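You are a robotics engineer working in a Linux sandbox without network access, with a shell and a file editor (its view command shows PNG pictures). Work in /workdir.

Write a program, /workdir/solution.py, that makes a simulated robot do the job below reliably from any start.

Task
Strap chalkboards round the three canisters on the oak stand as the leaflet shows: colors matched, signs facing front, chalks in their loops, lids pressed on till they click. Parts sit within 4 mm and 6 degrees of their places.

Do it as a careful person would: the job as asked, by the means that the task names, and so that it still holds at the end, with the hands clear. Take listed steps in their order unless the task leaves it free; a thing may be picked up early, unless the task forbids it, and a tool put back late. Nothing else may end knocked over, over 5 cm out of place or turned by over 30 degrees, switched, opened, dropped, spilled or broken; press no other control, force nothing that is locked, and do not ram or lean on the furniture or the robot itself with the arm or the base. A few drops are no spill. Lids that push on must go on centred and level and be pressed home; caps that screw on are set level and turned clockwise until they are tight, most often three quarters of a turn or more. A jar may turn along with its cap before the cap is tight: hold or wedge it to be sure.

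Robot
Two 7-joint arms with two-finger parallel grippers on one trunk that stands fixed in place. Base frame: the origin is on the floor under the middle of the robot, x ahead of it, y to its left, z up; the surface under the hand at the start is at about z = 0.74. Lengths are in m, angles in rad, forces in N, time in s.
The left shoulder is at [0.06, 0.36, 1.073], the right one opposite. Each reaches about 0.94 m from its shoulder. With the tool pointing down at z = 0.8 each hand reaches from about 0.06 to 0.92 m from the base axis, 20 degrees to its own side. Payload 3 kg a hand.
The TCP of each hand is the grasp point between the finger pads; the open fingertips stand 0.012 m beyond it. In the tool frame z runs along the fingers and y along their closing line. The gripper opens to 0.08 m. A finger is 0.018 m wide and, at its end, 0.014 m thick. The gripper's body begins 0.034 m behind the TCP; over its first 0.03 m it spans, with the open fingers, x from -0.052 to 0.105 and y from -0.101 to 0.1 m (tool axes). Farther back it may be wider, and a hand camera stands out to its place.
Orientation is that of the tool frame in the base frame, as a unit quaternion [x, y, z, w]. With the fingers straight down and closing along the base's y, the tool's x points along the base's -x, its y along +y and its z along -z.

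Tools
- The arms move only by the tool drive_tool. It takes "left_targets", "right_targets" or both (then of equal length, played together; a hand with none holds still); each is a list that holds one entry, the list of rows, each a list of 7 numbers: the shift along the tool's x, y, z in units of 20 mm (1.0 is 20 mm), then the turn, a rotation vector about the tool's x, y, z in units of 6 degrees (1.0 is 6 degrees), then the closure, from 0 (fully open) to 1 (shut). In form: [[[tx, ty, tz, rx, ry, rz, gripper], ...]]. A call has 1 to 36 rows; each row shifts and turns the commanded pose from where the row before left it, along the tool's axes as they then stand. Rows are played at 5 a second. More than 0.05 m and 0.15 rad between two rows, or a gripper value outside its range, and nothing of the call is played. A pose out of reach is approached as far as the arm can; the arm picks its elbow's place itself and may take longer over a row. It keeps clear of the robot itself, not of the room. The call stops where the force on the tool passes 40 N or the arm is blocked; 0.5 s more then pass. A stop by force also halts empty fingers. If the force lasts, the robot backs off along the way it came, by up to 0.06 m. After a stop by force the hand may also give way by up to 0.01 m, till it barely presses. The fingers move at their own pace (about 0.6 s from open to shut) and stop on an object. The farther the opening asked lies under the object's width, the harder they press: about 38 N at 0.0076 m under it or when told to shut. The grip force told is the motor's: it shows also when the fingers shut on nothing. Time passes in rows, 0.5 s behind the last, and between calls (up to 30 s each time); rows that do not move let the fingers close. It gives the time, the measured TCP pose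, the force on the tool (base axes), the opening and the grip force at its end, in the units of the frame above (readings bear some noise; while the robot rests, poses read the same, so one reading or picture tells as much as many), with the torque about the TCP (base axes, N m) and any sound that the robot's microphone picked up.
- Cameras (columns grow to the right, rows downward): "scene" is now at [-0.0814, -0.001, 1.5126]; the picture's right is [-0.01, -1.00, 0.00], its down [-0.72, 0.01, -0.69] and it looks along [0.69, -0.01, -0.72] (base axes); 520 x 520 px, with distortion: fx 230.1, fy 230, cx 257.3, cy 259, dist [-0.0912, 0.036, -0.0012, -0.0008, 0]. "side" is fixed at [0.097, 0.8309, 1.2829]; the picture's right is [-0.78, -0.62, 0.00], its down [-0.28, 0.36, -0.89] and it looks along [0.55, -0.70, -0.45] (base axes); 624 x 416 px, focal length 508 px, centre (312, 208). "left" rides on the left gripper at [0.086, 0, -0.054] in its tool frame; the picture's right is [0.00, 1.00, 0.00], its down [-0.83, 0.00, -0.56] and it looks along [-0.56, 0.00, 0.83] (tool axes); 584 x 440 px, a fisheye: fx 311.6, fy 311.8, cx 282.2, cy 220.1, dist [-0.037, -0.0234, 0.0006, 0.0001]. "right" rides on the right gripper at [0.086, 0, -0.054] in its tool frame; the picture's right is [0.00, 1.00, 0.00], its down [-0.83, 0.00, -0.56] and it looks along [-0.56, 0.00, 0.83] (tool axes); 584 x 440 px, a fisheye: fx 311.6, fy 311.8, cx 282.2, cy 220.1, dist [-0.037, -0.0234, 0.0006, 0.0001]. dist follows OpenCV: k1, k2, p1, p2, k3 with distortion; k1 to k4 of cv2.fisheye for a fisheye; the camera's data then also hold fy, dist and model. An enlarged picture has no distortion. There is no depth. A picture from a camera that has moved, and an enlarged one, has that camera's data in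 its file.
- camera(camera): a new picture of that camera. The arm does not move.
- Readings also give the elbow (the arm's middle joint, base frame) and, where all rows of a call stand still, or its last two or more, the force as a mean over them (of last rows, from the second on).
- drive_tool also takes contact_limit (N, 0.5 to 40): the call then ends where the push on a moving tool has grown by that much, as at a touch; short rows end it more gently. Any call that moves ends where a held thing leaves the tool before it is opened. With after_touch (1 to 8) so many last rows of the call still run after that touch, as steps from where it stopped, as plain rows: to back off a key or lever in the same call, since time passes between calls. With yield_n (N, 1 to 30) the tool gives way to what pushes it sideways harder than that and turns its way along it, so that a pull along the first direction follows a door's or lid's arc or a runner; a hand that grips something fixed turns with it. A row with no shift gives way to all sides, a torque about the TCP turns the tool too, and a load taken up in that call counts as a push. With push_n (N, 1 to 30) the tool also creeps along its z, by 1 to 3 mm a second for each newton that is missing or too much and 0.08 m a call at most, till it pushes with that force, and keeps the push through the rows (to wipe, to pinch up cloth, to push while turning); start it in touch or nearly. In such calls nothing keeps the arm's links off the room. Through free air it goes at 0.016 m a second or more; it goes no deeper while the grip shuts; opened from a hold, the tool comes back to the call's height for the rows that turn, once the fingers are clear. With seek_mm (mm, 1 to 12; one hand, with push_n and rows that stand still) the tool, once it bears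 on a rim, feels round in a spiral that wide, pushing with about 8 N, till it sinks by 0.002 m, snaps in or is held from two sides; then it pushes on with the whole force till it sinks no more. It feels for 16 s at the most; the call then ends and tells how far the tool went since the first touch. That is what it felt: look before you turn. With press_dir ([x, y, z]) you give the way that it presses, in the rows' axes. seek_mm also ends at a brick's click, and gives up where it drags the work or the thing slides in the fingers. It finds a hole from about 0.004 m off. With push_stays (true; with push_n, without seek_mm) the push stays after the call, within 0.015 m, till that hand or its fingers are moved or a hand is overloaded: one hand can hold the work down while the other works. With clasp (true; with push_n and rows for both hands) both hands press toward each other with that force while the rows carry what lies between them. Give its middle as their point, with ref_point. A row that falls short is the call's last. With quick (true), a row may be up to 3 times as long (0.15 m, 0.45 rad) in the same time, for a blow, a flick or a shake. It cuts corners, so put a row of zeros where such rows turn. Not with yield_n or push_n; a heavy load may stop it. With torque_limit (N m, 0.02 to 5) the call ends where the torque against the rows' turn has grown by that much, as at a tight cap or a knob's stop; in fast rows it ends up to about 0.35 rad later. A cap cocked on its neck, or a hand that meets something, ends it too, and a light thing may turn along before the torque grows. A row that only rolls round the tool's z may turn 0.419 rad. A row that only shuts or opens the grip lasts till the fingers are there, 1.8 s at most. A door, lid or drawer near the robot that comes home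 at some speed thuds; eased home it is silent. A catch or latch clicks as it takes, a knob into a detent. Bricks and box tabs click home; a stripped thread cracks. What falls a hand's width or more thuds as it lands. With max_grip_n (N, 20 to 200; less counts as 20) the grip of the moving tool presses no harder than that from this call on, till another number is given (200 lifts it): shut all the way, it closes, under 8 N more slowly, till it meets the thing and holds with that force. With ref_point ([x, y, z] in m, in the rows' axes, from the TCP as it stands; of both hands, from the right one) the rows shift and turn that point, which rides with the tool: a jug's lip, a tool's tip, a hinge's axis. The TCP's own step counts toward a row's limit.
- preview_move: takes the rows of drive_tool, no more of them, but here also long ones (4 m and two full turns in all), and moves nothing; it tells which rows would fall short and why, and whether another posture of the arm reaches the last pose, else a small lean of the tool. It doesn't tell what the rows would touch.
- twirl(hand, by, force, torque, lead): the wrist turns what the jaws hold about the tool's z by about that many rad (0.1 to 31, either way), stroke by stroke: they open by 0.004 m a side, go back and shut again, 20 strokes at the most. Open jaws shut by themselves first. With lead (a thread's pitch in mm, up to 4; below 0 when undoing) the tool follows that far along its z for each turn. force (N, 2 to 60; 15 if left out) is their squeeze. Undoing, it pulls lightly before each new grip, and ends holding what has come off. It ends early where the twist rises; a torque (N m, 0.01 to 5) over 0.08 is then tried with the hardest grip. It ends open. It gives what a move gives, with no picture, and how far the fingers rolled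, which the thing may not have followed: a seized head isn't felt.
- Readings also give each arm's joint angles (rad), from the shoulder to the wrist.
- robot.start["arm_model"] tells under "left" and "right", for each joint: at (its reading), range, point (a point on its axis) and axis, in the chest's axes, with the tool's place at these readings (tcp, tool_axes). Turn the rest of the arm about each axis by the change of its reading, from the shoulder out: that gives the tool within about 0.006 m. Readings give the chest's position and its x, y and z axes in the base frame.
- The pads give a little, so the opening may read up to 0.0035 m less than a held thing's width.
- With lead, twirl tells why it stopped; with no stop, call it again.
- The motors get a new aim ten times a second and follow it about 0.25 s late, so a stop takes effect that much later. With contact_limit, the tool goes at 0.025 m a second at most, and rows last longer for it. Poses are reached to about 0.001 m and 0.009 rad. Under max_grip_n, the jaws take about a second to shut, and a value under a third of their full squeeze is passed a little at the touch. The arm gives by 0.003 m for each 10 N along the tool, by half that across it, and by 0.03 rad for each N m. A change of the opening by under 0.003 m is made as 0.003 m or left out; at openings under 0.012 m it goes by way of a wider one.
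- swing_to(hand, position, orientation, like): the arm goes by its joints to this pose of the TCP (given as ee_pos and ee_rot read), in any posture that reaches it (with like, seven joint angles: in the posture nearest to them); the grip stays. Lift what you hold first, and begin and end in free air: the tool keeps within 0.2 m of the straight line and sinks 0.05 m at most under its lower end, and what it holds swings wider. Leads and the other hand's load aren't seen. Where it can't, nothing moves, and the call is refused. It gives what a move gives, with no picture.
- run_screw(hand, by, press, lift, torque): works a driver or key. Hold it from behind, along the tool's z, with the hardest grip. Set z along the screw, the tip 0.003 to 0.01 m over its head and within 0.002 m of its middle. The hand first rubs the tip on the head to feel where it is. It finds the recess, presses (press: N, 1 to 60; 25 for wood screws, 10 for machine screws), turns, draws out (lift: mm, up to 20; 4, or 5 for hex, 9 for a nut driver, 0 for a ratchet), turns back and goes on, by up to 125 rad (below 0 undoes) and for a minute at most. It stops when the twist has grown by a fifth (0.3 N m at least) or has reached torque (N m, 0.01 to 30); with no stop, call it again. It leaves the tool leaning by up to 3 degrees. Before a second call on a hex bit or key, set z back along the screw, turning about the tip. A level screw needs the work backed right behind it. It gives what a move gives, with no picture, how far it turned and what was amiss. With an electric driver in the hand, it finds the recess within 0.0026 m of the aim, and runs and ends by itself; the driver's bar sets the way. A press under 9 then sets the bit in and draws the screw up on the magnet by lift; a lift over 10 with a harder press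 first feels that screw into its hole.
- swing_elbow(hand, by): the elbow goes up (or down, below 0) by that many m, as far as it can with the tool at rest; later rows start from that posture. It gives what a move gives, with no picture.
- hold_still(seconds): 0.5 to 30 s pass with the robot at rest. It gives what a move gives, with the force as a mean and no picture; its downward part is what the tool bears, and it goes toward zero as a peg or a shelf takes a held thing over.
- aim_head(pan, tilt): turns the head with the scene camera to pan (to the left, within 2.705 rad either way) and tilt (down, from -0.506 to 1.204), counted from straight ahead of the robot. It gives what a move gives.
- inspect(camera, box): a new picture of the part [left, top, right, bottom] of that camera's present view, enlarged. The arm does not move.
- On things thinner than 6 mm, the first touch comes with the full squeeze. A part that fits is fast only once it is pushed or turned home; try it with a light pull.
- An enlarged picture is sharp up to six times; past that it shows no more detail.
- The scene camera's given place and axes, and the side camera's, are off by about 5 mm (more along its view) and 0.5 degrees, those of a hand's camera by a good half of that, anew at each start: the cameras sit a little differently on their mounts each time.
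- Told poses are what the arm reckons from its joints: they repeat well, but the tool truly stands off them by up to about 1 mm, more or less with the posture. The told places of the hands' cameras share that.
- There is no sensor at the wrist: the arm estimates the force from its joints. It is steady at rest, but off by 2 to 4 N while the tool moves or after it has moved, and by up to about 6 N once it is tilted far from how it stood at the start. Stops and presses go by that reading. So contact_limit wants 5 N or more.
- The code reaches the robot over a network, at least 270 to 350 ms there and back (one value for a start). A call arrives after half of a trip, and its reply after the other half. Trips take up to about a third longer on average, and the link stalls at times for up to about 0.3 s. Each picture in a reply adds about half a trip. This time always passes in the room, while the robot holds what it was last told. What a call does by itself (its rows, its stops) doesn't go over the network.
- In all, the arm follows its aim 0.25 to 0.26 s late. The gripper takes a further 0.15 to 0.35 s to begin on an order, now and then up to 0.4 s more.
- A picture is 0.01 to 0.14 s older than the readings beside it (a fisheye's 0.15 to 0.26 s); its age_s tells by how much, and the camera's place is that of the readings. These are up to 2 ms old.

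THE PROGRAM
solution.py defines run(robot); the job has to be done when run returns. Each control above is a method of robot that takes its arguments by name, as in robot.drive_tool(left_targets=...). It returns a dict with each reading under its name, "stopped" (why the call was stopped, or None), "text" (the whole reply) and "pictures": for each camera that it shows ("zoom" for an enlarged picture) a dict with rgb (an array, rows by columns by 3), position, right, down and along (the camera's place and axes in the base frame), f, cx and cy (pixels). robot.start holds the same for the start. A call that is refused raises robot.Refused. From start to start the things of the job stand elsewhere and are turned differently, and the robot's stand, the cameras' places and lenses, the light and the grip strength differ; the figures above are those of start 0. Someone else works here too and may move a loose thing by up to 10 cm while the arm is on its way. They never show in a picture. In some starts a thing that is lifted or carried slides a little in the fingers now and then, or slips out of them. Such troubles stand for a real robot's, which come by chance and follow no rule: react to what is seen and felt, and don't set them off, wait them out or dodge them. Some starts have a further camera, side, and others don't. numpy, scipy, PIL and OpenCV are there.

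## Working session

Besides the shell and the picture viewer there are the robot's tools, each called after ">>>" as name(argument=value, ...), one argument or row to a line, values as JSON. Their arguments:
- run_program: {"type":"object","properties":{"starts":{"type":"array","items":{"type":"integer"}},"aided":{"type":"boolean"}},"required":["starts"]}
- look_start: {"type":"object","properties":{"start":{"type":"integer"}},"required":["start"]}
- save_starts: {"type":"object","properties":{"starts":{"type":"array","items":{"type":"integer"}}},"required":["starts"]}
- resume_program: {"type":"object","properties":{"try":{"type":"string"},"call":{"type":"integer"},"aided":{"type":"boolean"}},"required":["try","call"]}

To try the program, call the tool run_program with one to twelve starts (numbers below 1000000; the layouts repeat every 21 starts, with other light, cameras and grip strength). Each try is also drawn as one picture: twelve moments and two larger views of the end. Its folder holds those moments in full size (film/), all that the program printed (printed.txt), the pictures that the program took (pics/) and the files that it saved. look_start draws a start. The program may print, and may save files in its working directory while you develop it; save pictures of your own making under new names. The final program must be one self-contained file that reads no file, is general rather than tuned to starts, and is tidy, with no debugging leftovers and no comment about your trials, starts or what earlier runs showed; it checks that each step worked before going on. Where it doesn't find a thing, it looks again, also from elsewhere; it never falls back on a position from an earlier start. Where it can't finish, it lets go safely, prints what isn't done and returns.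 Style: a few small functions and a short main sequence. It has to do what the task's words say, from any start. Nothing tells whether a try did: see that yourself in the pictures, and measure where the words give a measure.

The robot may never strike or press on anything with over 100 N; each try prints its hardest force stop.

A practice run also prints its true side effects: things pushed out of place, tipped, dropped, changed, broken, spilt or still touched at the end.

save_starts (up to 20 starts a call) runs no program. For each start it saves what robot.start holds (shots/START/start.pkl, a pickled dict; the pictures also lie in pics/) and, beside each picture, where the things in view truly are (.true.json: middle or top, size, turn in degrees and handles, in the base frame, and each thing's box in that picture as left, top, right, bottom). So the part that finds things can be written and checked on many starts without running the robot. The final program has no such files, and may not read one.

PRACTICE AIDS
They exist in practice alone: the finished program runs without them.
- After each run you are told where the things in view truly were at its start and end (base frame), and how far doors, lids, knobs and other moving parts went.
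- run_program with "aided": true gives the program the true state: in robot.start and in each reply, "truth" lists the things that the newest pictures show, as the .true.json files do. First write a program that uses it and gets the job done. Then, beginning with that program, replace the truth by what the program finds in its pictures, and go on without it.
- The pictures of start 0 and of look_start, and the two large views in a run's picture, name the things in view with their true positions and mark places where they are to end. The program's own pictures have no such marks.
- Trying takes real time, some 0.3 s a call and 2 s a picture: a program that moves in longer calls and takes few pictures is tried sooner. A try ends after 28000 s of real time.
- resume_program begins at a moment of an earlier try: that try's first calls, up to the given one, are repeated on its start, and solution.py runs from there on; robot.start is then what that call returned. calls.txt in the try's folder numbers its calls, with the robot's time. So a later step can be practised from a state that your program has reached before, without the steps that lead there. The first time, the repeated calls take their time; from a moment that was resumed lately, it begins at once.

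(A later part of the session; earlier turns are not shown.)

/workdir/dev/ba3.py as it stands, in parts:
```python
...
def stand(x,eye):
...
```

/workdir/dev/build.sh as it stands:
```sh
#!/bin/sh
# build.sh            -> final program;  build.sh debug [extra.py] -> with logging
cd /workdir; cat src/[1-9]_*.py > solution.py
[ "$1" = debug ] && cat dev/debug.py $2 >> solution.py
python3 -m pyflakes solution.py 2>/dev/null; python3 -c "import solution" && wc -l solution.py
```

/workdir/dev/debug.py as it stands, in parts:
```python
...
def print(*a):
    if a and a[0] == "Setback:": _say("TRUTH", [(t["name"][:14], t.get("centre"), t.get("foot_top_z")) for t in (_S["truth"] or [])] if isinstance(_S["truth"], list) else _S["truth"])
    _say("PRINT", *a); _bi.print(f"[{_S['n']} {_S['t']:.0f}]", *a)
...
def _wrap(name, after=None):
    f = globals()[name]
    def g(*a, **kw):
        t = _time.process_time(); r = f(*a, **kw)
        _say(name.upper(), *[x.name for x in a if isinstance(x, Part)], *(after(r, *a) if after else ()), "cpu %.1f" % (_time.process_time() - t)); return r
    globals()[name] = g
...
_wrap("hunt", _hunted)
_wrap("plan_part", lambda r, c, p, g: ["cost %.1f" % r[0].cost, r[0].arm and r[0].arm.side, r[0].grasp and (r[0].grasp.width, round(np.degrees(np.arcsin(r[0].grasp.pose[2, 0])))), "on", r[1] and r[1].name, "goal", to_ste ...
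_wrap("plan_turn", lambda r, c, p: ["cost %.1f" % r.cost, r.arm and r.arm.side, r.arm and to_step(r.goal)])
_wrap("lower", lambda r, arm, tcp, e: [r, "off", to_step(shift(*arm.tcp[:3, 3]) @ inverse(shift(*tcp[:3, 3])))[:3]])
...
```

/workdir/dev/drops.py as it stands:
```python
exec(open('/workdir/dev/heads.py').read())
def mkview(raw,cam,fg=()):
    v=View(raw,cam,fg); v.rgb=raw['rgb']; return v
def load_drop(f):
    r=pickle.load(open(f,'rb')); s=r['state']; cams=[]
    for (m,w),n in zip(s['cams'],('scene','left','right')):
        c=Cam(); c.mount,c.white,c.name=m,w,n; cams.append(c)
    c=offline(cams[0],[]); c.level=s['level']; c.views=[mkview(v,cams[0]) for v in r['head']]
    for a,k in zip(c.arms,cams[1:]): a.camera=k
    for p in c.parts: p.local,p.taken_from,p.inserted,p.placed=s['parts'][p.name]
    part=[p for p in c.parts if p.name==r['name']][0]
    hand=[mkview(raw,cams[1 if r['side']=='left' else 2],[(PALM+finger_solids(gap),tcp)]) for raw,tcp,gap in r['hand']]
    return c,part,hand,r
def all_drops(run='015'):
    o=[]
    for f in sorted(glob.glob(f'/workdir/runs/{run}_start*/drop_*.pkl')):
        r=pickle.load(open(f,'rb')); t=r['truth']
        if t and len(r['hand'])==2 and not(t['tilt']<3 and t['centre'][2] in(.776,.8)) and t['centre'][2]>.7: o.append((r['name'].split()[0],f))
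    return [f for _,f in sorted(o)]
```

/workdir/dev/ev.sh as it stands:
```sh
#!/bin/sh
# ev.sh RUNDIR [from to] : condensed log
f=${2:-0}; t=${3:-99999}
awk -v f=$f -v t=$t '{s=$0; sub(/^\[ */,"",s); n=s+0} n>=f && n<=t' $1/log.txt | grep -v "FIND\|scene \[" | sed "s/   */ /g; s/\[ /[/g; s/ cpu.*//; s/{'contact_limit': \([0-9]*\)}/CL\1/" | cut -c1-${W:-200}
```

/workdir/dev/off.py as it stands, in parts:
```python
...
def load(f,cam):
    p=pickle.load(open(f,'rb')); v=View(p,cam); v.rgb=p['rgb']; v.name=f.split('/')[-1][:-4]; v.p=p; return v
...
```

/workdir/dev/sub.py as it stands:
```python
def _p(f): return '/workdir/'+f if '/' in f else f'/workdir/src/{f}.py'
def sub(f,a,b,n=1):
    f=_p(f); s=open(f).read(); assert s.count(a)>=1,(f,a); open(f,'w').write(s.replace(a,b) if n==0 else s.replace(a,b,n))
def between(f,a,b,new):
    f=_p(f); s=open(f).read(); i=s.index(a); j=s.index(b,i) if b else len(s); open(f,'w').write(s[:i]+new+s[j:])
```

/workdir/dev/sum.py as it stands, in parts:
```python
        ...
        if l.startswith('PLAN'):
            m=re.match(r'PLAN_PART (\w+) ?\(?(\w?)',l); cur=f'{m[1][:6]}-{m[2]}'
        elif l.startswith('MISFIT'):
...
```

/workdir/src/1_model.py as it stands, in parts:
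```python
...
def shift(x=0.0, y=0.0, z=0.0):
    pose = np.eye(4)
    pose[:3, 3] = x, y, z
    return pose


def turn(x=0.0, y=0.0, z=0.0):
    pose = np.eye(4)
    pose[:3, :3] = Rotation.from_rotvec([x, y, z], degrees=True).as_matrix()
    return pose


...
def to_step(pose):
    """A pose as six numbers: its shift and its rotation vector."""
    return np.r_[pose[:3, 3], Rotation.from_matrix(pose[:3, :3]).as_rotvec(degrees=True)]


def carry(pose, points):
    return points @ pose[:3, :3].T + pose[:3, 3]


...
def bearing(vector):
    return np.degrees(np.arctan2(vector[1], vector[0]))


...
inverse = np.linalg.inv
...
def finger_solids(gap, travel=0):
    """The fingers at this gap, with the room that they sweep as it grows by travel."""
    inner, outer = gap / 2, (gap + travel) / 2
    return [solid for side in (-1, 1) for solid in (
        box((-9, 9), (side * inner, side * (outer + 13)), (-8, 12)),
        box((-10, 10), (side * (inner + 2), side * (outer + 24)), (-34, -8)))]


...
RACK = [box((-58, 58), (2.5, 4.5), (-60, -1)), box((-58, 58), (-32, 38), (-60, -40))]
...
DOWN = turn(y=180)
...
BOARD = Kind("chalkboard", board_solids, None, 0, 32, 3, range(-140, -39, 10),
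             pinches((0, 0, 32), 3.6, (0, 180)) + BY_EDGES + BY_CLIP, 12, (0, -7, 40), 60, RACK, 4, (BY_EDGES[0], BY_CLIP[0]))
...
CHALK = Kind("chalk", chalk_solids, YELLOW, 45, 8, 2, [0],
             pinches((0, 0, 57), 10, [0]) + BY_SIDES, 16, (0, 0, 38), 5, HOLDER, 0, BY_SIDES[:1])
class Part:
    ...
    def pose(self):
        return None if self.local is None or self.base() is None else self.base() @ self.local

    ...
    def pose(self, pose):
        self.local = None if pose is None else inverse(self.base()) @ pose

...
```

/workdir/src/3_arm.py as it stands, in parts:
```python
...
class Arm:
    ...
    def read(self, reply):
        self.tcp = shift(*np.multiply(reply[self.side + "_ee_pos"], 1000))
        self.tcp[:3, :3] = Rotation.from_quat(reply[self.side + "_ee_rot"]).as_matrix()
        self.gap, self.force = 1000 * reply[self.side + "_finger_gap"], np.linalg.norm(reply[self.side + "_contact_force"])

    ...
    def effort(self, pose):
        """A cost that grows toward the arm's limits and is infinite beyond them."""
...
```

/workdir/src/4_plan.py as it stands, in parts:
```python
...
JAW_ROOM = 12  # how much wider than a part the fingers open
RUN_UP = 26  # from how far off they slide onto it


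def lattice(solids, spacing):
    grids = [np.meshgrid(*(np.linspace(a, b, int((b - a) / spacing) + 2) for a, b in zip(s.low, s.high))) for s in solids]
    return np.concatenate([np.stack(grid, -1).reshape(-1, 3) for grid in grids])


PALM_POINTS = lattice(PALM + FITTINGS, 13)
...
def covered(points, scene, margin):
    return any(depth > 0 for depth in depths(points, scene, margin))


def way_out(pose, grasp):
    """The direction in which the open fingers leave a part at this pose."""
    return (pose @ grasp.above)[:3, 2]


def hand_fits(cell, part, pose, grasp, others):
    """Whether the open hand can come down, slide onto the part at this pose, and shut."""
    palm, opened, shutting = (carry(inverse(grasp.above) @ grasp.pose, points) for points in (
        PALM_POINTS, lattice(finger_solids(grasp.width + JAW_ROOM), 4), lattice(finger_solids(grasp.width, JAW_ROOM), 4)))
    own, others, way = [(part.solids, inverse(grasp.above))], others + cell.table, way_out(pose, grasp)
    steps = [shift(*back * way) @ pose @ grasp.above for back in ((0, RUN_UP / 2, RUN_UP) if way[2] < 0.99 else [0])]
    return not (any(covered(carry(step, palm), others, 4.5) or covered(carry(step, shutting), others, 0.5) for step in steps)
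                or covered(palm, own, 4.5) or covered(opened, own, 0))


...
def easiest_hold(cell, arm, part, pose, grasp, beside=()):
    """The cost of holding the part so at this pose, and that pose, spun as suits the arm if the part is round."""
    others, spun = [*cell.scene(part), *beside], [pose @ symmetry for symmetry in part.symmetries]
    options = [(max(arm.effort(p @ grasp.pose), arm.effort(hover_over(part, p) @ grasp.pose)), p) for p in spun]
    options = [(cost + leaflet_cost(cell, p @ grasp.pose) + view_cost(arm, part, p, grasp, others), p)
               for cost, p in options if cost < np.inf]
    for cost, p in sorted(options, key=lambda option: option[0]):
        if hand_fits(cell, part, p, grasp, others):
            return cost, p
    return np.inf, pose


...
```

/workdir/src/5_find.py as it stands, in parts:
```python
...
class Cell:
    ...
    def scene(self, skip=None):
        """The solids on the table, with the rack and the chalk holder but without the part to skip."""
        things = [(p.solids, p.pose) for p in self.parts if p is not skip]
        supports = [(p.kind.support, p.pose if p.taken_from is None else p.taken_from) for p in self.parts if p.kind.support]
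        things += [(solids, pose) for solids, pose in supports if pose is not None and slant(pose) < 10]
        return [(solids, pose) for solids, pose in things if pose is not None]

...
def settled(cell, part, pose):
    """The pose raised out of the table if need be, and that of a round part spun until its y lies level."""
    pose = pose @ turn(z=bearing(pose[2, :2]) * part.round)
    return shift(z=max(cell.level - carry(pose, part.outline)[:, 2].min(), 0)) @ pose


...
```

```bash
cd /workdir; cat > /tmp/b6.py <<'E'
exec(open('/workdir/dev/drops.py').read())
fs=all_drops()
for i in sys.argv[1:]:
    if i=='51': c,p,_,r=load_drop('/workdir/runs/019_start51/hunt_419.pkl')
    else:
        c,p,hand,r=load_drop(fs[int(i)]); p.pose=settled(c,p,np.load(f'/workdir/dev/flat/{i}.npy'))
        for q in c.parts:
            if q is not p and q.kind is p.kind and not q.placed and q.taken_from is not None: q.pose=None
    m=carry(p.pose,p.middle); sc=c.scene(p)+c.table; S=c.stand.pose; loc=carry(inverse(S),m)
    rack=[carry(inverse(S),po[:3,3])[:2].round() for so,po in sc if so is RACK]
    base=bearing(p.pose[:2,2] if p.kind is CHALK else p.pose[:2,0]+p.pose[:2,2]*0)
    print(i,p.name,'in stand frame',loc.round(),'rack',rack[0],rack[-1],'boards on rack',sum(q.kind is BOARD and not q.placed and q is not p and q.pose is not None for q in c.parts),'axis %.0f'%base)
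    rows=[]
    for yaw in range(0,360,15):
        best=[]
        for lean in range(-42,43,7):
            tcp=shift(*m[:2],m[2]+(8 if p.kind is CHALK else 9)+min(abs(lean)/7,4)*.75)@turn(z=base+yaw)@DOWN@turn(y=lean)
            if min(a.effort(tcp) for a in c.arms)<np.inf and not covered(carry(tcp,PALM_POINTS),sc,2): best.append(lean)
        if best: rows.append(f'{yaw}:{best[0]}..{best[-1]}')
    print('    ',' '.join(rows),flush=True)
E
export OMP_NUM_THREADS=1; python3 /tmp/b6.py 51 10 11 17 > /tmp/o1 2>&1 & OMP_NUM_THREADS=1 python3 /tmp/b6.py 21 22 24 26 15 16 > /tmp/o2 2>&1; wait; cat /tmp/o1 /tmp/o2
```

```text
51 chalk (green) in stand frame [  3. -80.   5.] rack [  39. -134.] [ -66. -126.] boards on rack 0 axis -94
     
10 chalk (pink) in stand frame [104. -85.   7.] rack [  63. -189.] [ -42. -198.] boards on rack 1 axis -129
     
11 chalk (green) in stand frame [ 38. -75.   6.] rack [  84. -143.] [ -21. -136.] boards on rack 1 axis 77
     
17 chalkboard (blue) in stand frame [ 112. -141.    8.] rack [  60. -204.] [ -44. -188.] boards on rack 2 axis -100
     75:21..21 90:7..21 105:-14..21 120:14..21
21 chalkboard (pink) in stand frame [-147. -140.    8.] rack [  61. -187.] [ -43. -195.] boards on rack 2 axis -81
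     60:14..28 75:-14..28 90:-21..21 105:-14..28 180:35..42 270:0..0 285:-21..0
22 chalkboard (blue) in stand frame [ 40. -77.  13.] rack [  62. -187.] [ -43. -195.] boards on rack 1 axis -88
     255:28..28 270:35..35
24 chalkboard (pink) in stand frame [-75. -87.  13.] rack [  60. -205.] [ -44. -194.] boards on rack 1 axis -96
     255:21..28 270:28..35 285:28..35
26 chalkboard (blue) in stand frame [-54. -76.  16.] rack [  40. -136.] [ -66. -131.] boards on rack 2 axis -133
     60:-21..0 135:-21..-7 240:0..21 315:21..21
15 chalkboard (pink) in stand frame [-129. -109.   15.] rack [  75. -156.] [ -30. -158.] boards on rack 1 axis 51
     165:7..7 300:-14..-7 315:-21..-14 330:7..7 345:-7..-7
Traceback (most recent call last):
  File "/tmp/b6.py", line 6, in <module>
    c,p,hand,r=load_drop(fs[int(i)]); p.pose=settled(c,p,np.load(f'/workdir/dev/flat/{i}.npy'))
                                                         ~~~~~~~^^^^^^^^^^^^^^^^^^^^^^^^^^^^^^
FileNotFoundError: [Errno 2] No such file or directory: '/workdir/dev/flat/16.npy'
```

```bash
cd /workdir; cat > /tmp/b7.py <<'E'
exec(open('/workdir/dev/drops.py').read())
fs=all_drops()
def gname(g): return '%g/%d'%(g.width,round(np.degrees(np.arcsin((inverse(g.above)@g.pose)[2,0]))))
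for i in sys.argv[1:]:
    c,p,hand,r=load_drop(fs[int(i)]); p.pose=settled(c,p,np.load(f'/workdir/dev/flat/{i}.npy'))
    for q in c.parts:
        if q is not p and q.kind is p.kind and not q.placed and q.taken_from is not None: q.pose=None
    sc=c.scene(p)+c.table; rows=[]
    for k,g in enumerate(p.kind.grasps):
        tcp=p.pose@g.pose
        if min(a.effort(tcp) for a in c.arms)==np.inf: continue
        def worst(pts):
            for m in (4.5,3,1.5,0.5,0,-1,-2,-4,-8):
                if not any(covered(carry(shift(*b*way_out(p.pose,g))@tcp,pts),sc,m) for b in (0,13,26)): return m
            return -99
        a,b=worst(PALM_POINTS),worst(lattice(finger_solids(g.width,JAW_ROOM),4))
        rows.append((min(a-1.5,b),f'#{k} {gname(g)} palm {a} fing {b}'))
    print(i,p.name,' | '.join(r[1] for r in sorted(rows,reverse=True)[:4]),flush=True)
E
export OMP_NUM_THREADS=1; timeout 500 python3 /tmp/b7.py 17 21 22 > /tmp/o1 2>&1 & OMP_NUM_THREADS=1 timeout 500 python3 /tmp/b7.py 24 26 15 > /tmp/o2 2>&1; wait; cat /tmp/o1 /tmp/o2
```

```text
17 chalkboard (blue) #103 13.5/0 palm 1.5 fing 4.5 | #110 13.5/-28 palm 0.5 fing 4.5 | #106 13.5/-14 palm 0 fing 4.5 | #107 13.5/14 palm -1 fing 3
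21 chalkboard (pink) #76 66/-14 palm 1.5 fing 1.5 | #73 66/0 palm 4.5 fing 0 | #79 66/28 palm 0.5 fing 1.5 | #69 66/28 palm 0.5 fing 0
22 chalkboard (blue) #33 66/0 palm 1.5 fing 0.5 | #23 66/0 palm 0.5 fing -2 | #39 66/28 palm -2 fing 4.5 | #37 66/14 palm -2 fing 1.5
24 chalkboard (pink) #39 66/28 palm 3 fing 4.5 | #29 66/28 palm 3 fing 1.5 | #32 66/0 palm 1.5 fing 0.5 | #22 66/0 palm 0.5 fing -1
26 chalkboard (blue) #61 66/28 palm -4 fing -4 | #60 66/-28 palm -4 fing -4 | #59 66/28 palm -4 fing -4 | #58 66/-28 palm -4 fing -4
15 chalkboard (pink) #108 13.5/-28 palm -1 fing -4 | #104 13.5/-14 palm -1 fing -4 | #121 19.5/28 palm -4 fing -4 | #120 19.5/-28 palm -4 fing -4
```

```bash
cd /workdir; cat > /tmp/e.py <<'E'
exec(open('/workdir/dev/sub.py').read())
sub('4_plan','def hand_fits(cell, part, pose, grasp, others):','def hand_fits(cell, part, pose, grasp, others, margin):')
sub('4_plan','covered(carry(step, palm), others, 4.5)','covered(carry(step, palm), others, margin)')
sub('4_plan','covered(palm, own, 4.5)','covered(palm, own, margin)')
sub('4_plan','''    for cost, p in sorted(options, key=lambda option: option[0]):
        if hand_fits(cell, part, p, grasp, others):
            return cost, p
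''','''    for (margin, risk), (cost, p) in product(MARGINS, sorted(options, key=lambda option: option[0])):
        if hand_fits(cell, part, p, grasp, others, margin):
            return cost + risk, p
''')
sub('4_plan','''RUN_UP = 26  # from how far off they slide onto it
''','''RUN_UP = 26  # from how far off they slide onto it
MARGINS = (4.5, 0), (1.5, 15)  # the room kept round the palm, and the cost of keeping no more than that
''')
between('dev/debug.py','_wrap("plan_part"','_wrap("plan_turn"','''def _gname(g): return "%g/%d" % (g.width, round(np.degrees(np.arcsin((inverse(g.above) @ g.pose)[2, 0]))))
def _show(pl): return "none" if pl.arm is None else f"{pl.arm.side} {_gname(pl.grasp)}" + (" > " + _show(pl.onward) if pl.onward else f" goal {to_step(pl.goal)}")
_wrap("plan_part", lambda r, c, p, g: ["cost %.1f" % r[0].cost, _show(r[0]), "on", r[1] and r[1].name])
_wrap("hand_over", lambda r, *a: [to_step(r)])
''')
E
python3 /tmp/e.py; cat > /tmp/x.py <<'E'
_TRIES = 4
_CHANCE = {"chalkboard": 0.8, "chalk": 0.8}
E
cat /tmp/x.py dev/drop.py > /tmp/y.py; dev/build.sh debug /tmp/y.py; export OMP_NUM_THREADS=1; (timeout 500 python3 dev/flatplan.py 17 21 22 > /tmp/o1 2>&1 &  timeout 500 python3 dev/flatplan.py 24 12 14 > /tmp/o2 2>&1; wait); cat /tmp/o1 /tmp/o2
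```

```text
1513 solution.py
17 chalkboard (blue) [ 583. -142.  746.] tilt 89 az 170 stand [725. -31. -90.] 2 holds | cost 23.6 l 13.5/0 to [525. 269. 742.] 6s
21 chalkboard (pink) [612.  11. 746.] tilt 102 az 9 stand [ 752. -137.  -90.] 2 holds | cost 24.2 l 66/-14 to [692. 123. 748.] 8s
22 chalkboard (blue) [ 676. -177.  751.] tilt 69 az 3 stand [ 752. -137.  -90.] 2 holds | cost 23.7 r 66/0 to [632. 143. 748.] 8s
24 chalkboard (pink) [687.   2. 752.] tilt 72 az -5 stand [776. -72. -89.] 6 holds | cost 23.2 l 66/0 to [576. 208. 748.] 8s
12 chalk (pink) [ 626. -140.  748.] tilt 92 az -115 stand [748.  35. -87.] 4 holds | cost 11.3 r 10/0 > l 10/10 to [747. -18. 803.] 24s
14 chalk (blue) [ 614. -235.  745.] tilt 90 az -2 stand [776. -72. -89.] 24 holds | cost 12.9 r 10/28 to [ 774. -241.  865.] 16s
```

>>> run_program(
  starts=[64,72,70,79],
  aided=true,
)

```text
start 64: the program ran to its end; ended at 1449 s after 658 calls; force stops 0; side effects: none; picture: runs/021_start64/film.png
truly, at the start (base frame, m): oak stand middle [0.8, 0.019, 0.758], turned -97.0 degrees; green enamel canister middle [0.715, 0.302, 0.785], turned -92.0 degrees; leather strap middle [0.932, -0.268, 0.749], turned -121.0 degrees; green bordered chalkboard middle [0.642, -0.038, 0.8], turned -95.0 degrees; yellow chalk middle [0.578, -0.149, 0.776], turned -90.0 degrees; pink enamel canister middle [0.825, 0.293, 0.785], turned -89.0 degrees; leather strap middle [0.785, -0.307, 0.749], turned -102.0 degrees; pink bordered chalkboard middle [0.66, 0.172, 0.8], turned -95.0 degrees; yellow chalk middle [0.578, -0.189, 0.776], turned -90.0 degrees; blue enamel canister middle [0.597, 0.297, 0.785], turned -106.0 degrees; leather strap middle [0.637, -0.383, 0.749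], turned -102.0 degrees; blue bordered chalkboard middle [0.651, 0.067, 0.8], turned -95.0 degrees; yellow chalk middle [0.578, -0.229, 0.776], turned -90.0 degrees; green knobbed lid middle [0.854, 0.458, 0.758], turned 11.0 degrees; pink knobbed lid middle [0.59, 0.449, 0.758], turned -6.0 degrees; blue knobbed lid middle [0.718, 0.443, 0.758], turned 17.0 degrees
truly, at the end (base frame, m): oak stand middle [0.801, 0.018, 0.758], turned -97.0 degrees; green enamel canister middle [0.811, 0.134, 0.795], turned -140.0 degrees; leather strap middle [0.78, -0.102, 0.811], turned -94.0 degrees; green bordered chalkboard middle [0.74, 0.075, 0.754], turned -97.0 degrees; yellow chalk middle [0.806, 0.081, 0.836], turned -70.0 degrees; pink enamel canister middle [0.796, 0.019, 0.795], turned -99.0 degrees; leather strap middle [0.807, 0.125, 0.811], turned -95.0 degrees; pink bordered chalkboard middle [0.744, 0.026, 0.82], turned -97.0 degrees; yellow chalk middle [0.781, -0.147, 0.836], turned -78.0 degrees; blue enamel canister middle [0.783, -0.095, 0.795], turned -114.0 degrees; leather strap middle [0.792, 0.012, 0.811], turned -97.0 degrees; blue bordered chalkboard middle [0.732, -0.092, 0.82], turned -94.0 degrees; yellow chalk middle [0.79, -0.032, 0.836], turned -125.0 degrees; green knobbed lid middle [0.811, 0.134, 0.851], turned 18.0 degrees; pink knobbed lid middle [0.796, 0.019, 0.851], turned -152.0 degrees; blue knobbed lid middle [0.783, -0.095, 0.851], turned -124.0 degrees
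[232 445] Setback: the left arm was stopped: the held thing left the tool (made)
[249 508] Setback: no hand can take the chalkboard (green) to its place
[294 601] Setback: the right arm was stopped: the held thing left the tool (made)
[384 848] Setback: no hand can take the chalkboard (green) to its place
[401 930] Setback: no hand can take the chalkboard (green) to its place
[492 1120] Setback: the left arm was stopped: the held thing left the tool (made)
[590 1331] Setback: the right arm was stopped: the held thing left the tool (made)
[657 1449] Not done: chalkboard (green)

start 72: the program ran to its end; ended at 1690 s after 684 calls; force stops 0; side effects: none; picture: runs/021_start72/film.png
truly, at the start (base frame, m): oak stand middle [0.69, -0.143, 0.758], turned -85.0 degrees; green enamel canister middle [0.644, 0.147, 0.785], turned -90.0 degrees; leather strap middle [0.849, -0.323, 0.749], turned -178.0 degrees; green bordered chalkboard middle [0.563, -0.194, 0.8], turned -89.0 degrees; yellow chalk middle [0.517, -0.288, 0.776], turned -94.0 degrees; pink enamel canister middle [0.795, 0.116, 0.785], turned -98.0 degrees; leather strap middle [0.698, -0.441, 0.749], turned -89.0 degrees; pink bordered chalkboard middle [0.559, 0.016, 0.8], turned -89.0 degrees; yellow chalk middle [0.514, -0.327, 0.776], turned -94.0 degrees; blue enamel canister middle [0.525, 0.147, 0.785], turned -94.0 degrees; leather strap middle [0.566, -0.539, 0.749], turned -74.0 degrees; blue bordered chalkboard middle [0.561, -0.089, 0.8], turned -89.0 degrees; yellow chalk middle [0.511, -0.367, 0.776], turned -94.0 degrees; green knobbed lid middle [0.828, 0.283, 0.758], turned -35.0 degrees; pink knobbed lid middle [0.542, 0.27, 0.758], turned -22.0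 degrees; blue knobbed lid middle [0.673, 0.302, 0.758], turned -6.0 degrees
truly, at the end (base frame, m): oak stand middle [0.69, -0.143, 0.758], turned -85.0 degrees; green enamel canister middle [0.676, -0.028, 0.795], turned -111.0 degrees; leather strap middle [0.695, -0.267, 0.811], turned -84.0 degrees; green bordered chalkboard middle [0.625, -0.032, 0.82], turned -85.0 degrees; yellow chalk middle [0.599, -0.258, 0.75], turned 53.0 degrees; pink enamel canister middle [0.688, -0.144, 0.795], turned -175.0 degrees; leather strap middle [0.674, -0.037, 0.811], turned -85.0 degrees; pink bordered chalkboard middle [0.624, -0.096, 0.763], turned -87.0 degrees; yellow chalk middle [0.693, -0.196, 0.836], turned -72.0 degrees; blue enamel canister middle [0.698, -0.259, 0.795], turned -130.0 degrees; leather strap middle [0.685, -0.152, 0.811], turned -84.0 degrees; blue bordered chalkboard middle [0.646, -0.264, 0.82], turned -84.0 degrees; yellow chalk middle [0.575, -0.281, 0.745], turned -2.0 degrees; green knobbed lid middle [0.676, -0.028, 0.851], turned -107.0 degrees; pink knobbed lid middle [0.688, -0.144, 0.851], turned -175.0 degrees; blue knobbed lid middle [0.698, -0.259, 0.851], turned -69.0 degrees
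[82 181] Setback: the left arm was stopped: stopped in row 22 (left hand): the held thing left the tool; the commanded pose is now the measured one
[151 317] Setback: the strap (green) is not where it was seen
[183 410] Setback: the right arm was stopped: stopped in row 9 (right hand): the held thing left the tool; the commanded pose is now the measured one
[345 750] Setback: the right arm was stopped: the held thing left the tool (made)
[362 811] Setback: no hand can take the chalkboard (pink) to its place
[405 941] Setback: no hand can take the chalkboard (pink) to its place
[422 1029] Setback: no hand can take the chalkboard (pink) to its place
[536 1260] Setback: the right arm was stopped: the held thing left the tool (made)
[553 1292] Setback: no hand can take the chalk (green) to its place
[598 1390] Setback: the right arm was stopped: the held thing left the tool (made)
[615 1423] Setback: no hand can take the chalk (blue) to its place
[632 1482] Setback: no hand can take the chalk (green) to its place
[649 1541] Setback: no hand can take the chalk (blue) to its place
[666 1600] Setback: no hand can take the chalk (green) to its place
[683 1659] Setback: no hand can take the chalk (blue) to its place
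[683 1659] Not done: chalkboard (pink), chalk (green), chalk (blue)

start 70: the program ran to its end; ended at 1507 s after 707 calls; force stops 0; side effects: none; picture: runs/021_start70/film.png
truly, at the start (base frame, m): oak stand middle [0.823, 0.036, 0.758], turned -87.0 degrees; green enamel canister middle [0.694, 0.29, 0.785], turned -87.0 degrees; leather strap middle [0.842, -0.3, 0.749], turned -76.0 degrees; green bordered chalkboard middle [0.602, -0.037, 0.8], turned -97.0 degrees; yellow chalk middle [0.578, -0.173, 0.776], turned -109.0 degrees; pink enamel canister middle [0.841, 0.29, 0.785], turned -98.0 degrees; leather strap middle [0.687, -0.243, 0.749], turned -94.0 degrees; pink bordered chalkboard middle [0.627, 0.171, 0.8], turned -97.0 degrees; yellow chalk middle [0.565, -0.211, 0.776], turned -109.0 degrees; blue enamel canister middle [0.576, 0.304, 0.785], turned -93.0 degrees; leather strap middle [0.637, -0.441, 0.749], turned -78.0 degrees; blue bordered chalkboard middle [0.614, 0.067, 0.8], turned -97.0 degrees; yellow chalk middle [0.552, -0.249, 0.776], turned -109.0 degrees; green knobbed lid middle [0.902, 0.413, 0.758], turned 1.0 degrees; pink knobbed lid middle [0.598, 0.442, 0.758], turned 5.0 degrees; blue knobbed lid middle [0.741, 0.416, 0.758], turned -15.0 degrees
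truly, at the end (base frame, m): oak stand middle [0.824, 0.036, 0.758], turned -87.0 degrees; green enamel canister middle [0.813, 0.15, 0.795], turned -120.0 degrees; leather strap middle [0.809, 0.142, 0.811], turned -87.0 degrees; green bordered chalkboard middle [0.76, 0.147, 0.82], turned -87.0 degrees; yellow chalk middle [0.829, -0.134, 0.836], turned -126.0 degrees; pink enamel canister middle [0.821, 0.036, 0.795], turned -103.0 degrees; leather strap middle [0.818, 0.028, 0.811], turned -86.0 degrees; pink bordered chalkboard middle [0.769, 0.032, 0.82], turned -86.0 degrees; yellow chalk middle [0.815, 0.098, 0.836], turned -132.0 degrees; blue enamel canister middle [0.827, -0.081, 0.795], turned -125.0 degrees; leather strap middle [0.824, -0.09, 0.811], turned -88.0 degrees; blue bordered chalkboard middle [0.775, -0.083, 0.82], turned -88.0 degrees; yellow chalk middle [0.825, -0.016, 0.836], turned 121.0 degrees; green knobbed lid middle [0.813, 0.15, 0.851], turned 42.0 degrees; pink knobbed lid middle [0.821, 0.036, 0.851], turned -144.0 degrees; blue knobbed lid middle [0.827, -0.081, 0.851], turned -143.0 degrees
[259 484] Setback: the left arm was stopped: the held thing left the tool (made)
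[323 631] Setback: the right arm was stopped: the held thing left the tool (made)
[497 995] Setback: the left arm was stopped: the held thing left the tool (made)
[576 1173] Setback: the right arm was stopped: the held thing left the tool (made)
[669 1415] Setback: the right arm was stopped: the held thing left the tool (made)
[706 1506] The set is complete.

start 79: the program ran to its end; ended at 2374 s after 1046 calls; force stops 0; side effects: pantry chalk on the floor; picture: runs/021_start79/film.png
truly, at the start (base frame, m): oak stand middle [0.811, -0.085, 0.758], turned -93.0 degrees; green enamel canister middle [0.705, 0.201, 0.785], turned -87.0 degrees; leather strap middle [0.823, -0.363, 0.749], turned -86.0 degrees; green bordered chalkboard middle [0.611, -0.136, 0.8], turned -95.0 degrees; yellow chalk middle [0.574, -0.273, 0.776], turned -83.0 degrees; pink enamel canister middle [0.914, 0.178, 0.785], turned -100.0 degrees; leather strap middle [0.688, -0.365, 0.749], turned -93.0 degrees; pink bordered chalkboard middle [0.628, 0.074, 0.8], turned -95.0 degrees; yellow chalk middle [0.579, -0.313, 0.776], turned -83.0 degrees; blue enamel canister middle [0.597, 0.213, 0.785], turned -91.0 degrees; leather strap middle [0.714, -0.53, 0.749], turned -73.0 degrees; blue bordered chalkboard middle [0.62, -0.031, 0.8], turned -95.0 degrees; yellow chalk middle [0.583, -0.353, 0.776], turned -83.0 degrees; green knobbed lid middle [0.81, 0.327, 0.758], turned 0.0 degrees; pink knobbed lid middle [0.587, 0.339, 0.758], turned 22.0 degrees; blue knobbed lid middle [0.702, 0.344, 0.758], turned -3.0 degrees
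truly, at the end (base frame, m): oak stand middle [0.812, -0.085, 0.758], turned -93.0 degrees; green enamel canister middle [0.815, 0.031, 0.795], turned -105.0 degrees; leather strap middle [0.81, 0.023, 0.811], turned -93.0 degrees; green bordered chalkboard middle [0.762, 0.033, 0.82], turned -93.0 degrees; yellow chalk middle [0.808, -0.138, 0.836], turned 25.0 degrees; pink enamel canister middle [0.808, -0.086, 0.795], turned -112.0 degrees; leather strap middle [0.805, -0.094, 0.811], turned -93.0 degrees; pink bordered chalkboard middle [0.757, -0.084, 0.82], turned -93.0 degrees; yellow chalk middle [0.812, -0.021, 0.836], turned 57.0 degrees; blue enamel canister middle [0.8, -0.201, 0.795], turned -149.0 degrees; leather strap middle [0.796, -0.208, 0.811], turned -91.0 degrees; blue bordered chalkboard middle [0.748, -0.199, 0.82], turned -93.0 degrees; yellow chalk middle [0.682, -0.167, 0.005], turned 46.0 degrees; green knobbed lid middle [0.815, 0.031, 0.851], turned -83.0 degrees; pink knobbed lid middle [0.808, -0.086, 0.851], turned -142.0 degrees; blue knobbed lid middle [0.8, -0.201, 0.851], turned -90.0 degrees
[255 494] Setback: the right arm was stopped: the held thing left the tool (made)
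[272 556] Setback: no hand can take the chalkboard (blue) to its place
[469 990] Setback: the right arm was stopped: the held thing left the tool (made)
[524 1090] Setback: the right arm was stopped: the held thing left the tool (made)
[603 1285] Setback: the left arm was stopped: the held thing left the tool (made)
[750 1652] Setback: the chalk (blue) was not found
[897 2018] Setback: the chalk (blue) was not found
[1045 2373] Setback: the chalk (blue) was not found
[1045 2373] Not done: chalk (blue)
```

```bash
cd /workdir
for r in runs/021_start*; do echo "== $r"; grep -E "DROPPED|HUNT|HAND_OVER|PLAN_PART chalk|MISFIT chalk|LOWER False|PRINT" $r/log.txt | awk '/DROPPED/{f=1} f' | sed -E "s/ +/ /g; s/ cpu.*//; s/DROPPED ([a-z]+ \([a-z]+\)) \[[^]]*\]/DROP \1/; s/, 'foot_top_z.*\} / /; s/'(centre|yaw|tilt)': //g; s/goal \[ ?(\S+) (\S+) (\S+)[^]]*\]/\1,\2,\3/; s/\.[0-9]+\]/]/; s/(True|False) \[.*/\1/; s/Setback: //; s/PLAN_PART //; s/chalkboard/board/g" | cut -c1-110 | grep -v "made)"; done
```

```text
== runs/021_start64
[232 445] DROP board (green) {[0.74, 0.075, 0.755], -97.0, 63 stand [799.98 20.06 -96.41]
[249 508] HUNT board (green) [739.82 75.36 755.51] tilt 63 az -8
[249 508] board (green) cost inf none on strap (green)
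[249 508] PRINT no hand can take the board (green) to its place
[252 508] board (pink) cost 0.2 left 3.6/0 740.97,27.41,824.21 on strap (pink)
[270 559] MISFIT board (pink) 0.39 True
[275 566] board (blue) cost 0.0 right 3.6/0 727.75,-88.21,824.31 on strap (blue)
[294 600] DROP board (blue) {[0.726, -0.038, 0.754], -101.0, 64 stand [799.98 20.06 -96.41]
[311 666] HUNT board (blue) [726.25 -36.97 755.03] tilt 64 az -12
[311 666] board (blue) cost 9.1 left 66/14 579.98,300.06,748.05 on None
[335 717] board (blue) cost 8.7 left 66/0 > right 3.6/-10 727.75,-88.21,824.31 on strap (blue)
[351 755] HAND_OVER board (blue) [ 5.5 0. 32.42 179.33 -0. -15.53]
[365 782] MISFIT board (blue) 3.01 True
[384 847] HUNT board (green) [740.11 75.18 755.15] tilt 63 az -8
[384 847] board (green) cost inf none on strap (green)
[384 847] PRINT no hand can take the board (green) to its place
[401 930] HUNT board (green) [740.42 74.65 754.13] tilt 63 az -8
[401 930] board (green) cost inf none on strap (green)
[401 930] PRINT no hand can take the board (green) to its place
[475 1085] chalk (green) cost 0.8 left 10/-10 806.86,80.65,804.19 on strap (green)
[492 1119] DROP chalk (green) {[0.711, -0.047, 0.756], -83.0, 68 stand [802.02 18.87 -96.43]
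[509 1155] HUNT chalk (green) [711.14 -44.52 756.78] tilt 112 az 176
[509 1155] chalk (green) cost 16.8 right 10/0 > left 10/10 806.86,80.65,804.19 on strap (green)
[525 1217] HAND_OVER chalk (green) [-10.45 0. 57.04 0. 170.1 0. ]
[544 1252] MISFIT chalk (green) 0.69 True
[549 1258] chalk (pink) cost 0.9 right 10/-10 789.56,-33.11,804.07 on strap (pink)
[568 1294] MISFIT chalk (pink) 0.55 True
[573 1301] chalk (blue) cost 0.0 right 10/0 780.34,-149.62,803.95 on strap (blue)
[590 1330] DROP chalk (blue) {[0.642, -0.175, 0.771], -87.0, 0 stand [802.02 18.87 -96.43]
[607 1366] HUNT chalk (blue) [ 641.68 -173.49 772.73] tilt 180 az -16
[607 1366] chalk (blue) cost 0.4 right 10/-10 780.34,-149.62,803.95 on strap (blue)
[620 1390] LOWER False off [ 0.69 -1.19 3.15]
[625 1399] LOWER False off [ 0.55 -0.54 3.26]
[633 1410] LOWER False off [1.27 0.25 3.17]
[639 1419] LOWER False off [-0.19 -0.05 3.32]
[644 1427] LOWER False off [0.06 0.56 3.04]
[655 1442] MISFIT chalk (blue) 0.61 True
[657 1448] PRINT Not done: board (green)
== runs/021_start70
[259 484] DROP board (pink) {[0.767, 0.016, 0.776], -84.0, 11 stand [822.69 35.91 -86.67]
[276 546] HUNT board (pink) [765.83 16.64 775.73] tilt 11 az -31
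[276 546] board (pink) cost 13.7 left 66/-28 764.65,31.08,823.37 on strap (pink)
[299 588] MISFIT board (pink) 0.65 True
[304 597] board (blue) cost 0.4 right 3.6/0 770.7,-83.35,824.3 on strap (blue)
[323 630] DROP board (blue) {[0.76, -0.04, 0.754], -79.0, 65 stand [822.69 35.91 -86.67]
[340 693] HUNT board (blue) [758.86 -40.7 754.06] tilt 65 az 12
[340 693] board (blue) cost 9.4 left 66/14 582.69,295.91,747.35 on None
[364 744] board (blue) cost 8.8 left 66/0 > right 3.6/-10 770.7,-83.35,824.3 on strap (blue)
[380 783] HAND_OVER board (blue) [ 6.1 0. 32.58 179.31 -0. -15.72]
[397 812] MISFIT board (blue) 0.47 True
[477 957] chalk (green) cost 0.9 left 10/-10 815.69,98.01,803.38 on strap (green)
[497 994] DROP chalk (green) {[0.692, -0.022, 0.745], -32.0, 90 stand [822.69 35.91 -86.67]
[514 1029] HUNT chalk (green) [690.81 -23.18 745.4 ] tilt 89 az -122
[514 1029] chalk (green) cost 26.7 right 61.4/28 733.39,-244.09,744.75 on None
[534 1093] chalk (green) cost 1.4 left 10/10 815.69,98.01,803.38 on strap (green)
[554 1133] MISFIT chalk (green) 0.51 True
[559 1140] chalk (pink) cost 2.9 right 10/-18 824.83,-15.76,802.99 on strap (pink)
[576 1172] DROP chalk (pink) {[0.649, -0.16, 0.745], -48.0, 90 stand [822.69 35.91 -86.67]
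[593 1205] HUNT chalk (pink) [ 647.97 -160.65 745.8 ] tilt 88 az -138
[593 1205] chalk (pink) cost 9.0 right 61.4/14 633.39,-344.09,744.75 on None
[616 1271] chalk (pink) cost 14.9 right 10/0 > left 10/26 824.83,-15.76,802.99 on strap (pink)
[633 1330] HAND_OVER chalk (pink) [-26.01 0. 53.57 0. 153.88 0. ]
[647 1361] MISFIT chalk (pink) 0.72 True
[652 1368] chalk (blue) cost 13.1 right 10/28 828.13,-132.72,865.24 on strap (blue)
[669 1414] DROP chalk (blue) {[0.712, -0.216, 0.745], -116.0, 90 stand [822.69 35.91 -86.67]
[686 1449] HUNT chalk (blue) [ 711.33 -216.87 744.83] tilt 90 az 154
[686 1449] chalk (blue) cost 15.0 right 10/28 828.13,-132.72,865.24 on strap (blue)
[704 1500] MISFIT chalk (blue) 0.83 True
[706 1506] PRINT The set is complete.
== runs/021_start72
[345 749] DROP board (pink) {[0.624, -0.096, 0.763], -87.0, 49 stand [ 690.83 -143.98 -84.85]
[362 811] HUNT board (pink) [624.79 -97.15 764.17] tilt 49 az 1
[362 811] board (pink) cost inf none on strap (pink)
[362 811] PRINT no hand can take the board (pink) to its place
[365 811] board (blue) cost 0.1 right 3.6/0 643.,-265.15,826.73 on strap (blue)
[386 876] MISFIT board (blue) 1.07 True
[405 940] HUNT board (pink) [624.75 -97.15 764.3 ] tilt 49 az 1
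[405 940] board (pink) cost inf none on strap (pink)
[405 940] PRINT no hand can take the board (pink) to its place
[422 1028] HUNT board (pink) [624.93 -97.28 764. ] tilt 49 az 1
[422 1028] board (pink) cost inf none on strap (pink)
[422 1028] PRINT no hand can take the board (pink) to its place
[519 1229] chalk (green) cost 0.0 right 10/0 682.36,-81.49,805.02 on strap (green)
[536 1259] DROP chalk (green) {[0.58, -0.282, 0.745], -2.0, 90 stand [ 690.83 -143.98 -84.85]
[553 1291] HUNT chalk (green) [ 581.59 -282.81 746.07] tilt 90 az -92
[553 1291] chalk (green) cost inf none on strap (green)
[553 1291] PRINT no hand can take the chalk (green) to its place
[556 1291] chalk (pink) cost 0.0 right 10/0 693.83,-196.69,805.22 on strap (pink)
[576 1354] MISFIT chalk (pink) 0.36 True
[581 1361] chalk (blue) cost 0.0 right 10/0 704.46,-311.96,805.43 on strap (blue)
[598 1390] DROP chalk (blue) {[0.599, -0.258, 0.75], 53.0, 100 stand [ 690.83 -143.98 -84.85]
[615 1422] HUNT chalk (blue) [ 599.82 -258.98 751.41] tilt 79 az 160
[615 1422] chalk (blue) cost inf none on strap (blue)
[615 1422] PRINT no hand can take the chalk (blue) to its place
[632 1481] HUNT chalk (green) [ 575.56 -282.79 745.95] tilt 90 az -92
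[632 1481] chalk (green) cost inf none on strap (green)
[632 1481] PRINT no hand can take the chalk (green) to its place
[649 1541] HUNT chalk (blue) [ 599.6 -258.87 751.39] tilt 80 az 160
[649 1541] chalk (blue) cost inf none on strap (blue)
[649 1541] PRINT no hand can take the chalk (blue) to its place
[666 1600] HUNT chalk (green) [ 575.65 -282.7 745.91] tilt 90 az -92
[666 1600] chalk (green) cost inf none on strap (green)
[666 1600] PRINT no hand can take the chalk (green) to its place
[683 1659] HUNT chalk (blue) [ 599.82 -259.08 751.46] tilt 79 az 160
[683 1659] chalk (blue) cost inf none on strap (blue)
[683 1659] PRINT no hand can take the chalk (blue) to its place
[683 1659] PRINT Not done: board (pink), chalk (green), chalk (blue)
== runs/021_start79
[255 493] DROP board (blue) {[0.733, -0.166, 0.752], -101.0, 68 stand [812.34 -85.5 -93.32]
[272 556] HUNT board (blue) [ 734.04 -165.73 752.41] tilt 68 az -12
[272 556] board (blue) cost inf none on strap (blue)
[272 556] PRINT no hand can take the board (blue) to its place
[289 637] HUNT board (blue) [ 733.93 -165.66 752.55] tilt 68 az -12
[289 637] board (blue) cost 24.4 right 66/14 572.34,214.5,747.15 on None
[312 692] board (blue) cost 8.8 left 66/0 > right 3.6/-10 746.86,-198.59,824.23 on strap (blue)
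[330 736] HAND_OVER board (blue) [ 5.65 0. 31.94 179.32 -0. -15.62]
[346 766] MISFIT board (blue) 0.59 True
[452 957] chalk (green) cost 1.8 right 10/-18 810.34,-22.73,803.09 on strap (green)
[469 990] DROP chalk (green) {[0.579, -0.313, 0.776], -84.0, 0 stand [812.34 -85.5 -93.32]
[486 1021] HUNT chalk (green) [ 580.24 -312.89 775.17] tilt 0 az -24
[486 1021] chalk (green) cost 2.2 right 10/18 810.34,-22.73,803.09 on strap (green)
[502 1053] MISFIT chalk (green) 0.74 True
[507 1060] chalk (pink) cost 0.5 right 10/-10 808.1,-138.53,803.41 on strap (pink)
[524 1089] DROP chalk (pink) {[0.649, -0.283, 0.745], -41.0, 90 stand [812.34 -85.5 -93.32]
[541 1121] HUNT chalk (pink) [ 650.02 -283.44 744.79] tilt 90 az -131
[541 1121] chalk (pink) cost 8.9 right 10/0 541.64,214.5,744.54 on None
[565 1191] chalk (pink) cost 0.7 right 10/10 808.1,-138.53,803.41 on strap (pink)
[581 1226] MISFIT chalk (pink) 0.88 True
[586 1232] chalk (blue) cost 10.6 left 10/0 > right 10/0 798.51,-253.23,802.95 on strap (blue)
[603 1285] DROP chalk (blue) {[0.682, -0.167, 0.005], 46.0, 90 stand [812.34 -85.5 -93.32]
[750 1651] PRINT the chalk (blue) was not found
[897 2017] PRINT the chalk (blue) was not found
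[1045 2373] PRINT the chalk (blue) was not found
[1045 2373] PRINT Not done: chalk (blue)
```

```bash
cd /workdir; W=175 dev/ev.sh runs/021_start64 335 366 | grep -v "drive . 1 \|SURVEY\|FIND" | cut -c1-175 | head -60
```

```text
[335 717.0] PLAN_PART chalkboard (blue) cost 8.7 left 66/0 > right 3.6/-10 goal [727.75 -88.21 824.31 0.73 0.44 -96.35] on strap (blue)
[336 726.1] SWING left [560.7 300.9 975.6] [0. -0. 0.1 2.3 -0. 0.8 0.1] [0.1 0. 0. 2.2 0. 0.9 0.1] 
[337 728.1] drive l 5 [559.5 301.2 816. ] F [-0.3 -1.9 -1. ] gap 78.2 
[338 728.1] fit#539 chalkboard (blue) left [338] share 0.78 moved [-0.2 0.18 0.21 -0.02 -0.12 -0.03] at [580.82 301.41 748.04 -69.36 69.39 -69.16]
[340 731.9] drive l 6 [560.4 301.2 756.4] F [0.8 -3.1 -0.3] gap 78.2 CL7 
[341 734.1] drive l 5 [560.2 301.2 756.4] F [0.8 -3.4 0. ] gap 64.4 
[342 736.0] drive l 5 [559.6 301.4 800.5] F [1.1 -1.7 -2.6] gap 64.4 
[343 741.0] drive l 21 [429.9 0.5 1001. ] F [0. -1.4 -0.9] gap 64.4 [-0.1 -0.1 0.8 2.5 1.4 0.7 -2. ] 
[344 741.0] fit#540 chalkboard (blue) left [344] share 0.80 moved [-0.51 -1. -0.41 -0.06 0.02 0.35] at [428.88 -19.96 1010.12 0.63 69.22 -165.81]
[344 741.0] MEASURE_IN_HAND chalkboard (blue) change [-0.51 -1. -0.41 -0.06 0.02 0.35]
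[345 745.3] SWING right [427.9 -135.8 1124.8] [0.7 -0.6 -0.3 2.7 0.8 0.6 -0. ] [0.5 0. 0. 2.2 0. 0.9 0.5] 
[346 746.6] drive r 2 [428.1 -136.1 1124.6] F [-1.2 -2.7 -0.5] gap 79.9 
[347 749.2] drive r 6 [429. -62.1 1085.1] F [0.6 -1.4 0.1] gap 15.5 
[348 749.2] fit#541 chalkboard (blue) right [348] share 0.77 moved [-0.27 0.05 -0.03 -0.22 -0.2 -0.31] at [428.61 -19.91 1010.09 1.11 68.98 -166.14]
[350 753.2] drive r 6 [428.1 -43.6 1032.9] F [-0.5 -2.7 -0.9] gap 15.5 CL7 
[351 755.4] drive r 5 [428. -43.5 1032.9] F [-0.6 -2.6 -1. ] gap 3.0 
[351 755.4] HAND_OVER chalkboard (blue) [5.5 0. 32.42 179.33 -0. -15.53]
[352 757.7] drive l 5 [429.8 0.6 1000.8] F [1.6 -0.8 0.2] gap 78.5 
[353 759.9] drive l 7 [429.6 64. 1064.9] F [0.1 -2.8 -0.3] gap 78.5 
[354 761.2] drive l 2 [429.5 63.7 1065. ] F [0.1 -2.6 -0.3] gap 78.5 
[355 764.7] SWING left [300.3 700.1 1098.8] [-0.9 -0.4 -0. 2.4 -0. 1.1 -0.9] [-1. 0. 0. 2.2 0. 0.9 -1. ] 
[356 766.5] drive r 5 [427.9 -43.1 1078.2] F [-0.7 -1.5 -0.8] gap 3.0 
[357 771.6] drive r 21 [721.3 -87.8 897.6] F [-0.9 -1. 0.2] gap 3.0 [0.6 0.7 -0.3 1.6 0.5 0.9 -1.4] 
[358 771.6] fit#542 chalkboard (blue) right [358] share 0.82 moved [-0.42 0.54 -0.24 0.09 -0.84 0.17] at [721.03 -86.32 865.05 1.48 1.05 -96.7 ]
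[358 771.6] MEASURE_IN_HAND chalkboard (blue) change [-0.42 0.54 -0.24 0.09 -0.84 0.17]
[359 771.6] fit#543 strap (blue) right [359] share 0.84 moved [1.34 -0.98 -0.14 -0.23 0.01 -0.48] at [784.02 -95.06 802.01 0.55 0.24 -96.83]
[360 775.0] drive r 6 [729.5 -89.4 872.6] F [-0.5 0.2 0.1] gap 3.0 CL7 
[361 777.6] drive r 9 [730.3 -89.4 855.7] F [0.4 -0.3 1.9] gap 3.0 CL6 
[361 777.6] LOWER True off [0.81 0.1 -1.02]
[362 779.9] drive r 5 [730.4 -89.7 855.8] F [0.3 -0.8 2.5] gap 15.2 
[363 782.0] drive r 6 [729.7 -89.1 911.5] F [0.1 -1.3 -0.7] gap 15.2 
[364 782.0] fit#544 strap (blue) right [364] share 0.90 moved [0.38 0.58 -0.19 -0.15 0.09 0.21] at [784.4 -94.48 801.82 0.36 0.19 -96.63]
[365 782.0] fit#545 chalkboard (blue) right [365] share 0.62 moved [-0.66 0.17 -0.2 -0.84 -2.78 -0.04] at [728.87 -88.03 819.83 2.08 -2.61 -96.64]
[365 782.0] fit#546 chalkboard (blue) right [365] share 0.77 moved [0.99 -0.38 -0.15 -0.78 -3.02 -0.03] at [732.51 -88.58 819.89 2.33 -2.74 -96.62]
[365 782.0] fit#547 chalkboard (blue) right [365] share 0.61 moved [1.27 0.08 -0.1 -0.88 -2.66 -0.03] at [728.8 -88.13 819.93 1.94 -2.55 -96.62]
[365 782.0] fit#548 chalkboard (blue) right [365] share 0.22 moved [0.27 -1.09 -0.6 0.11 2.54 -0.65] at [729.79 -87.3 819.44 -1.69 2.19 -97.27]
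[365 782.0] fit#549 chalkboard (blue) right [365] share 0.28 moved [0.18 1.43 0.54 0.1 2.43 -0.7 ] at [729.7 -88.78 820.58 -1.62 2.1 -97.32]
[365 782.0] MISFIT chalkboard (blue) 3.01 True [0.01 3.01 -0.15 3.09 -0.42 -0.01]
[366 784.9] drive r 3 [729.4 -88.5 975.1] F [-0.6 -1.8 0.4] gap 15.2 
```

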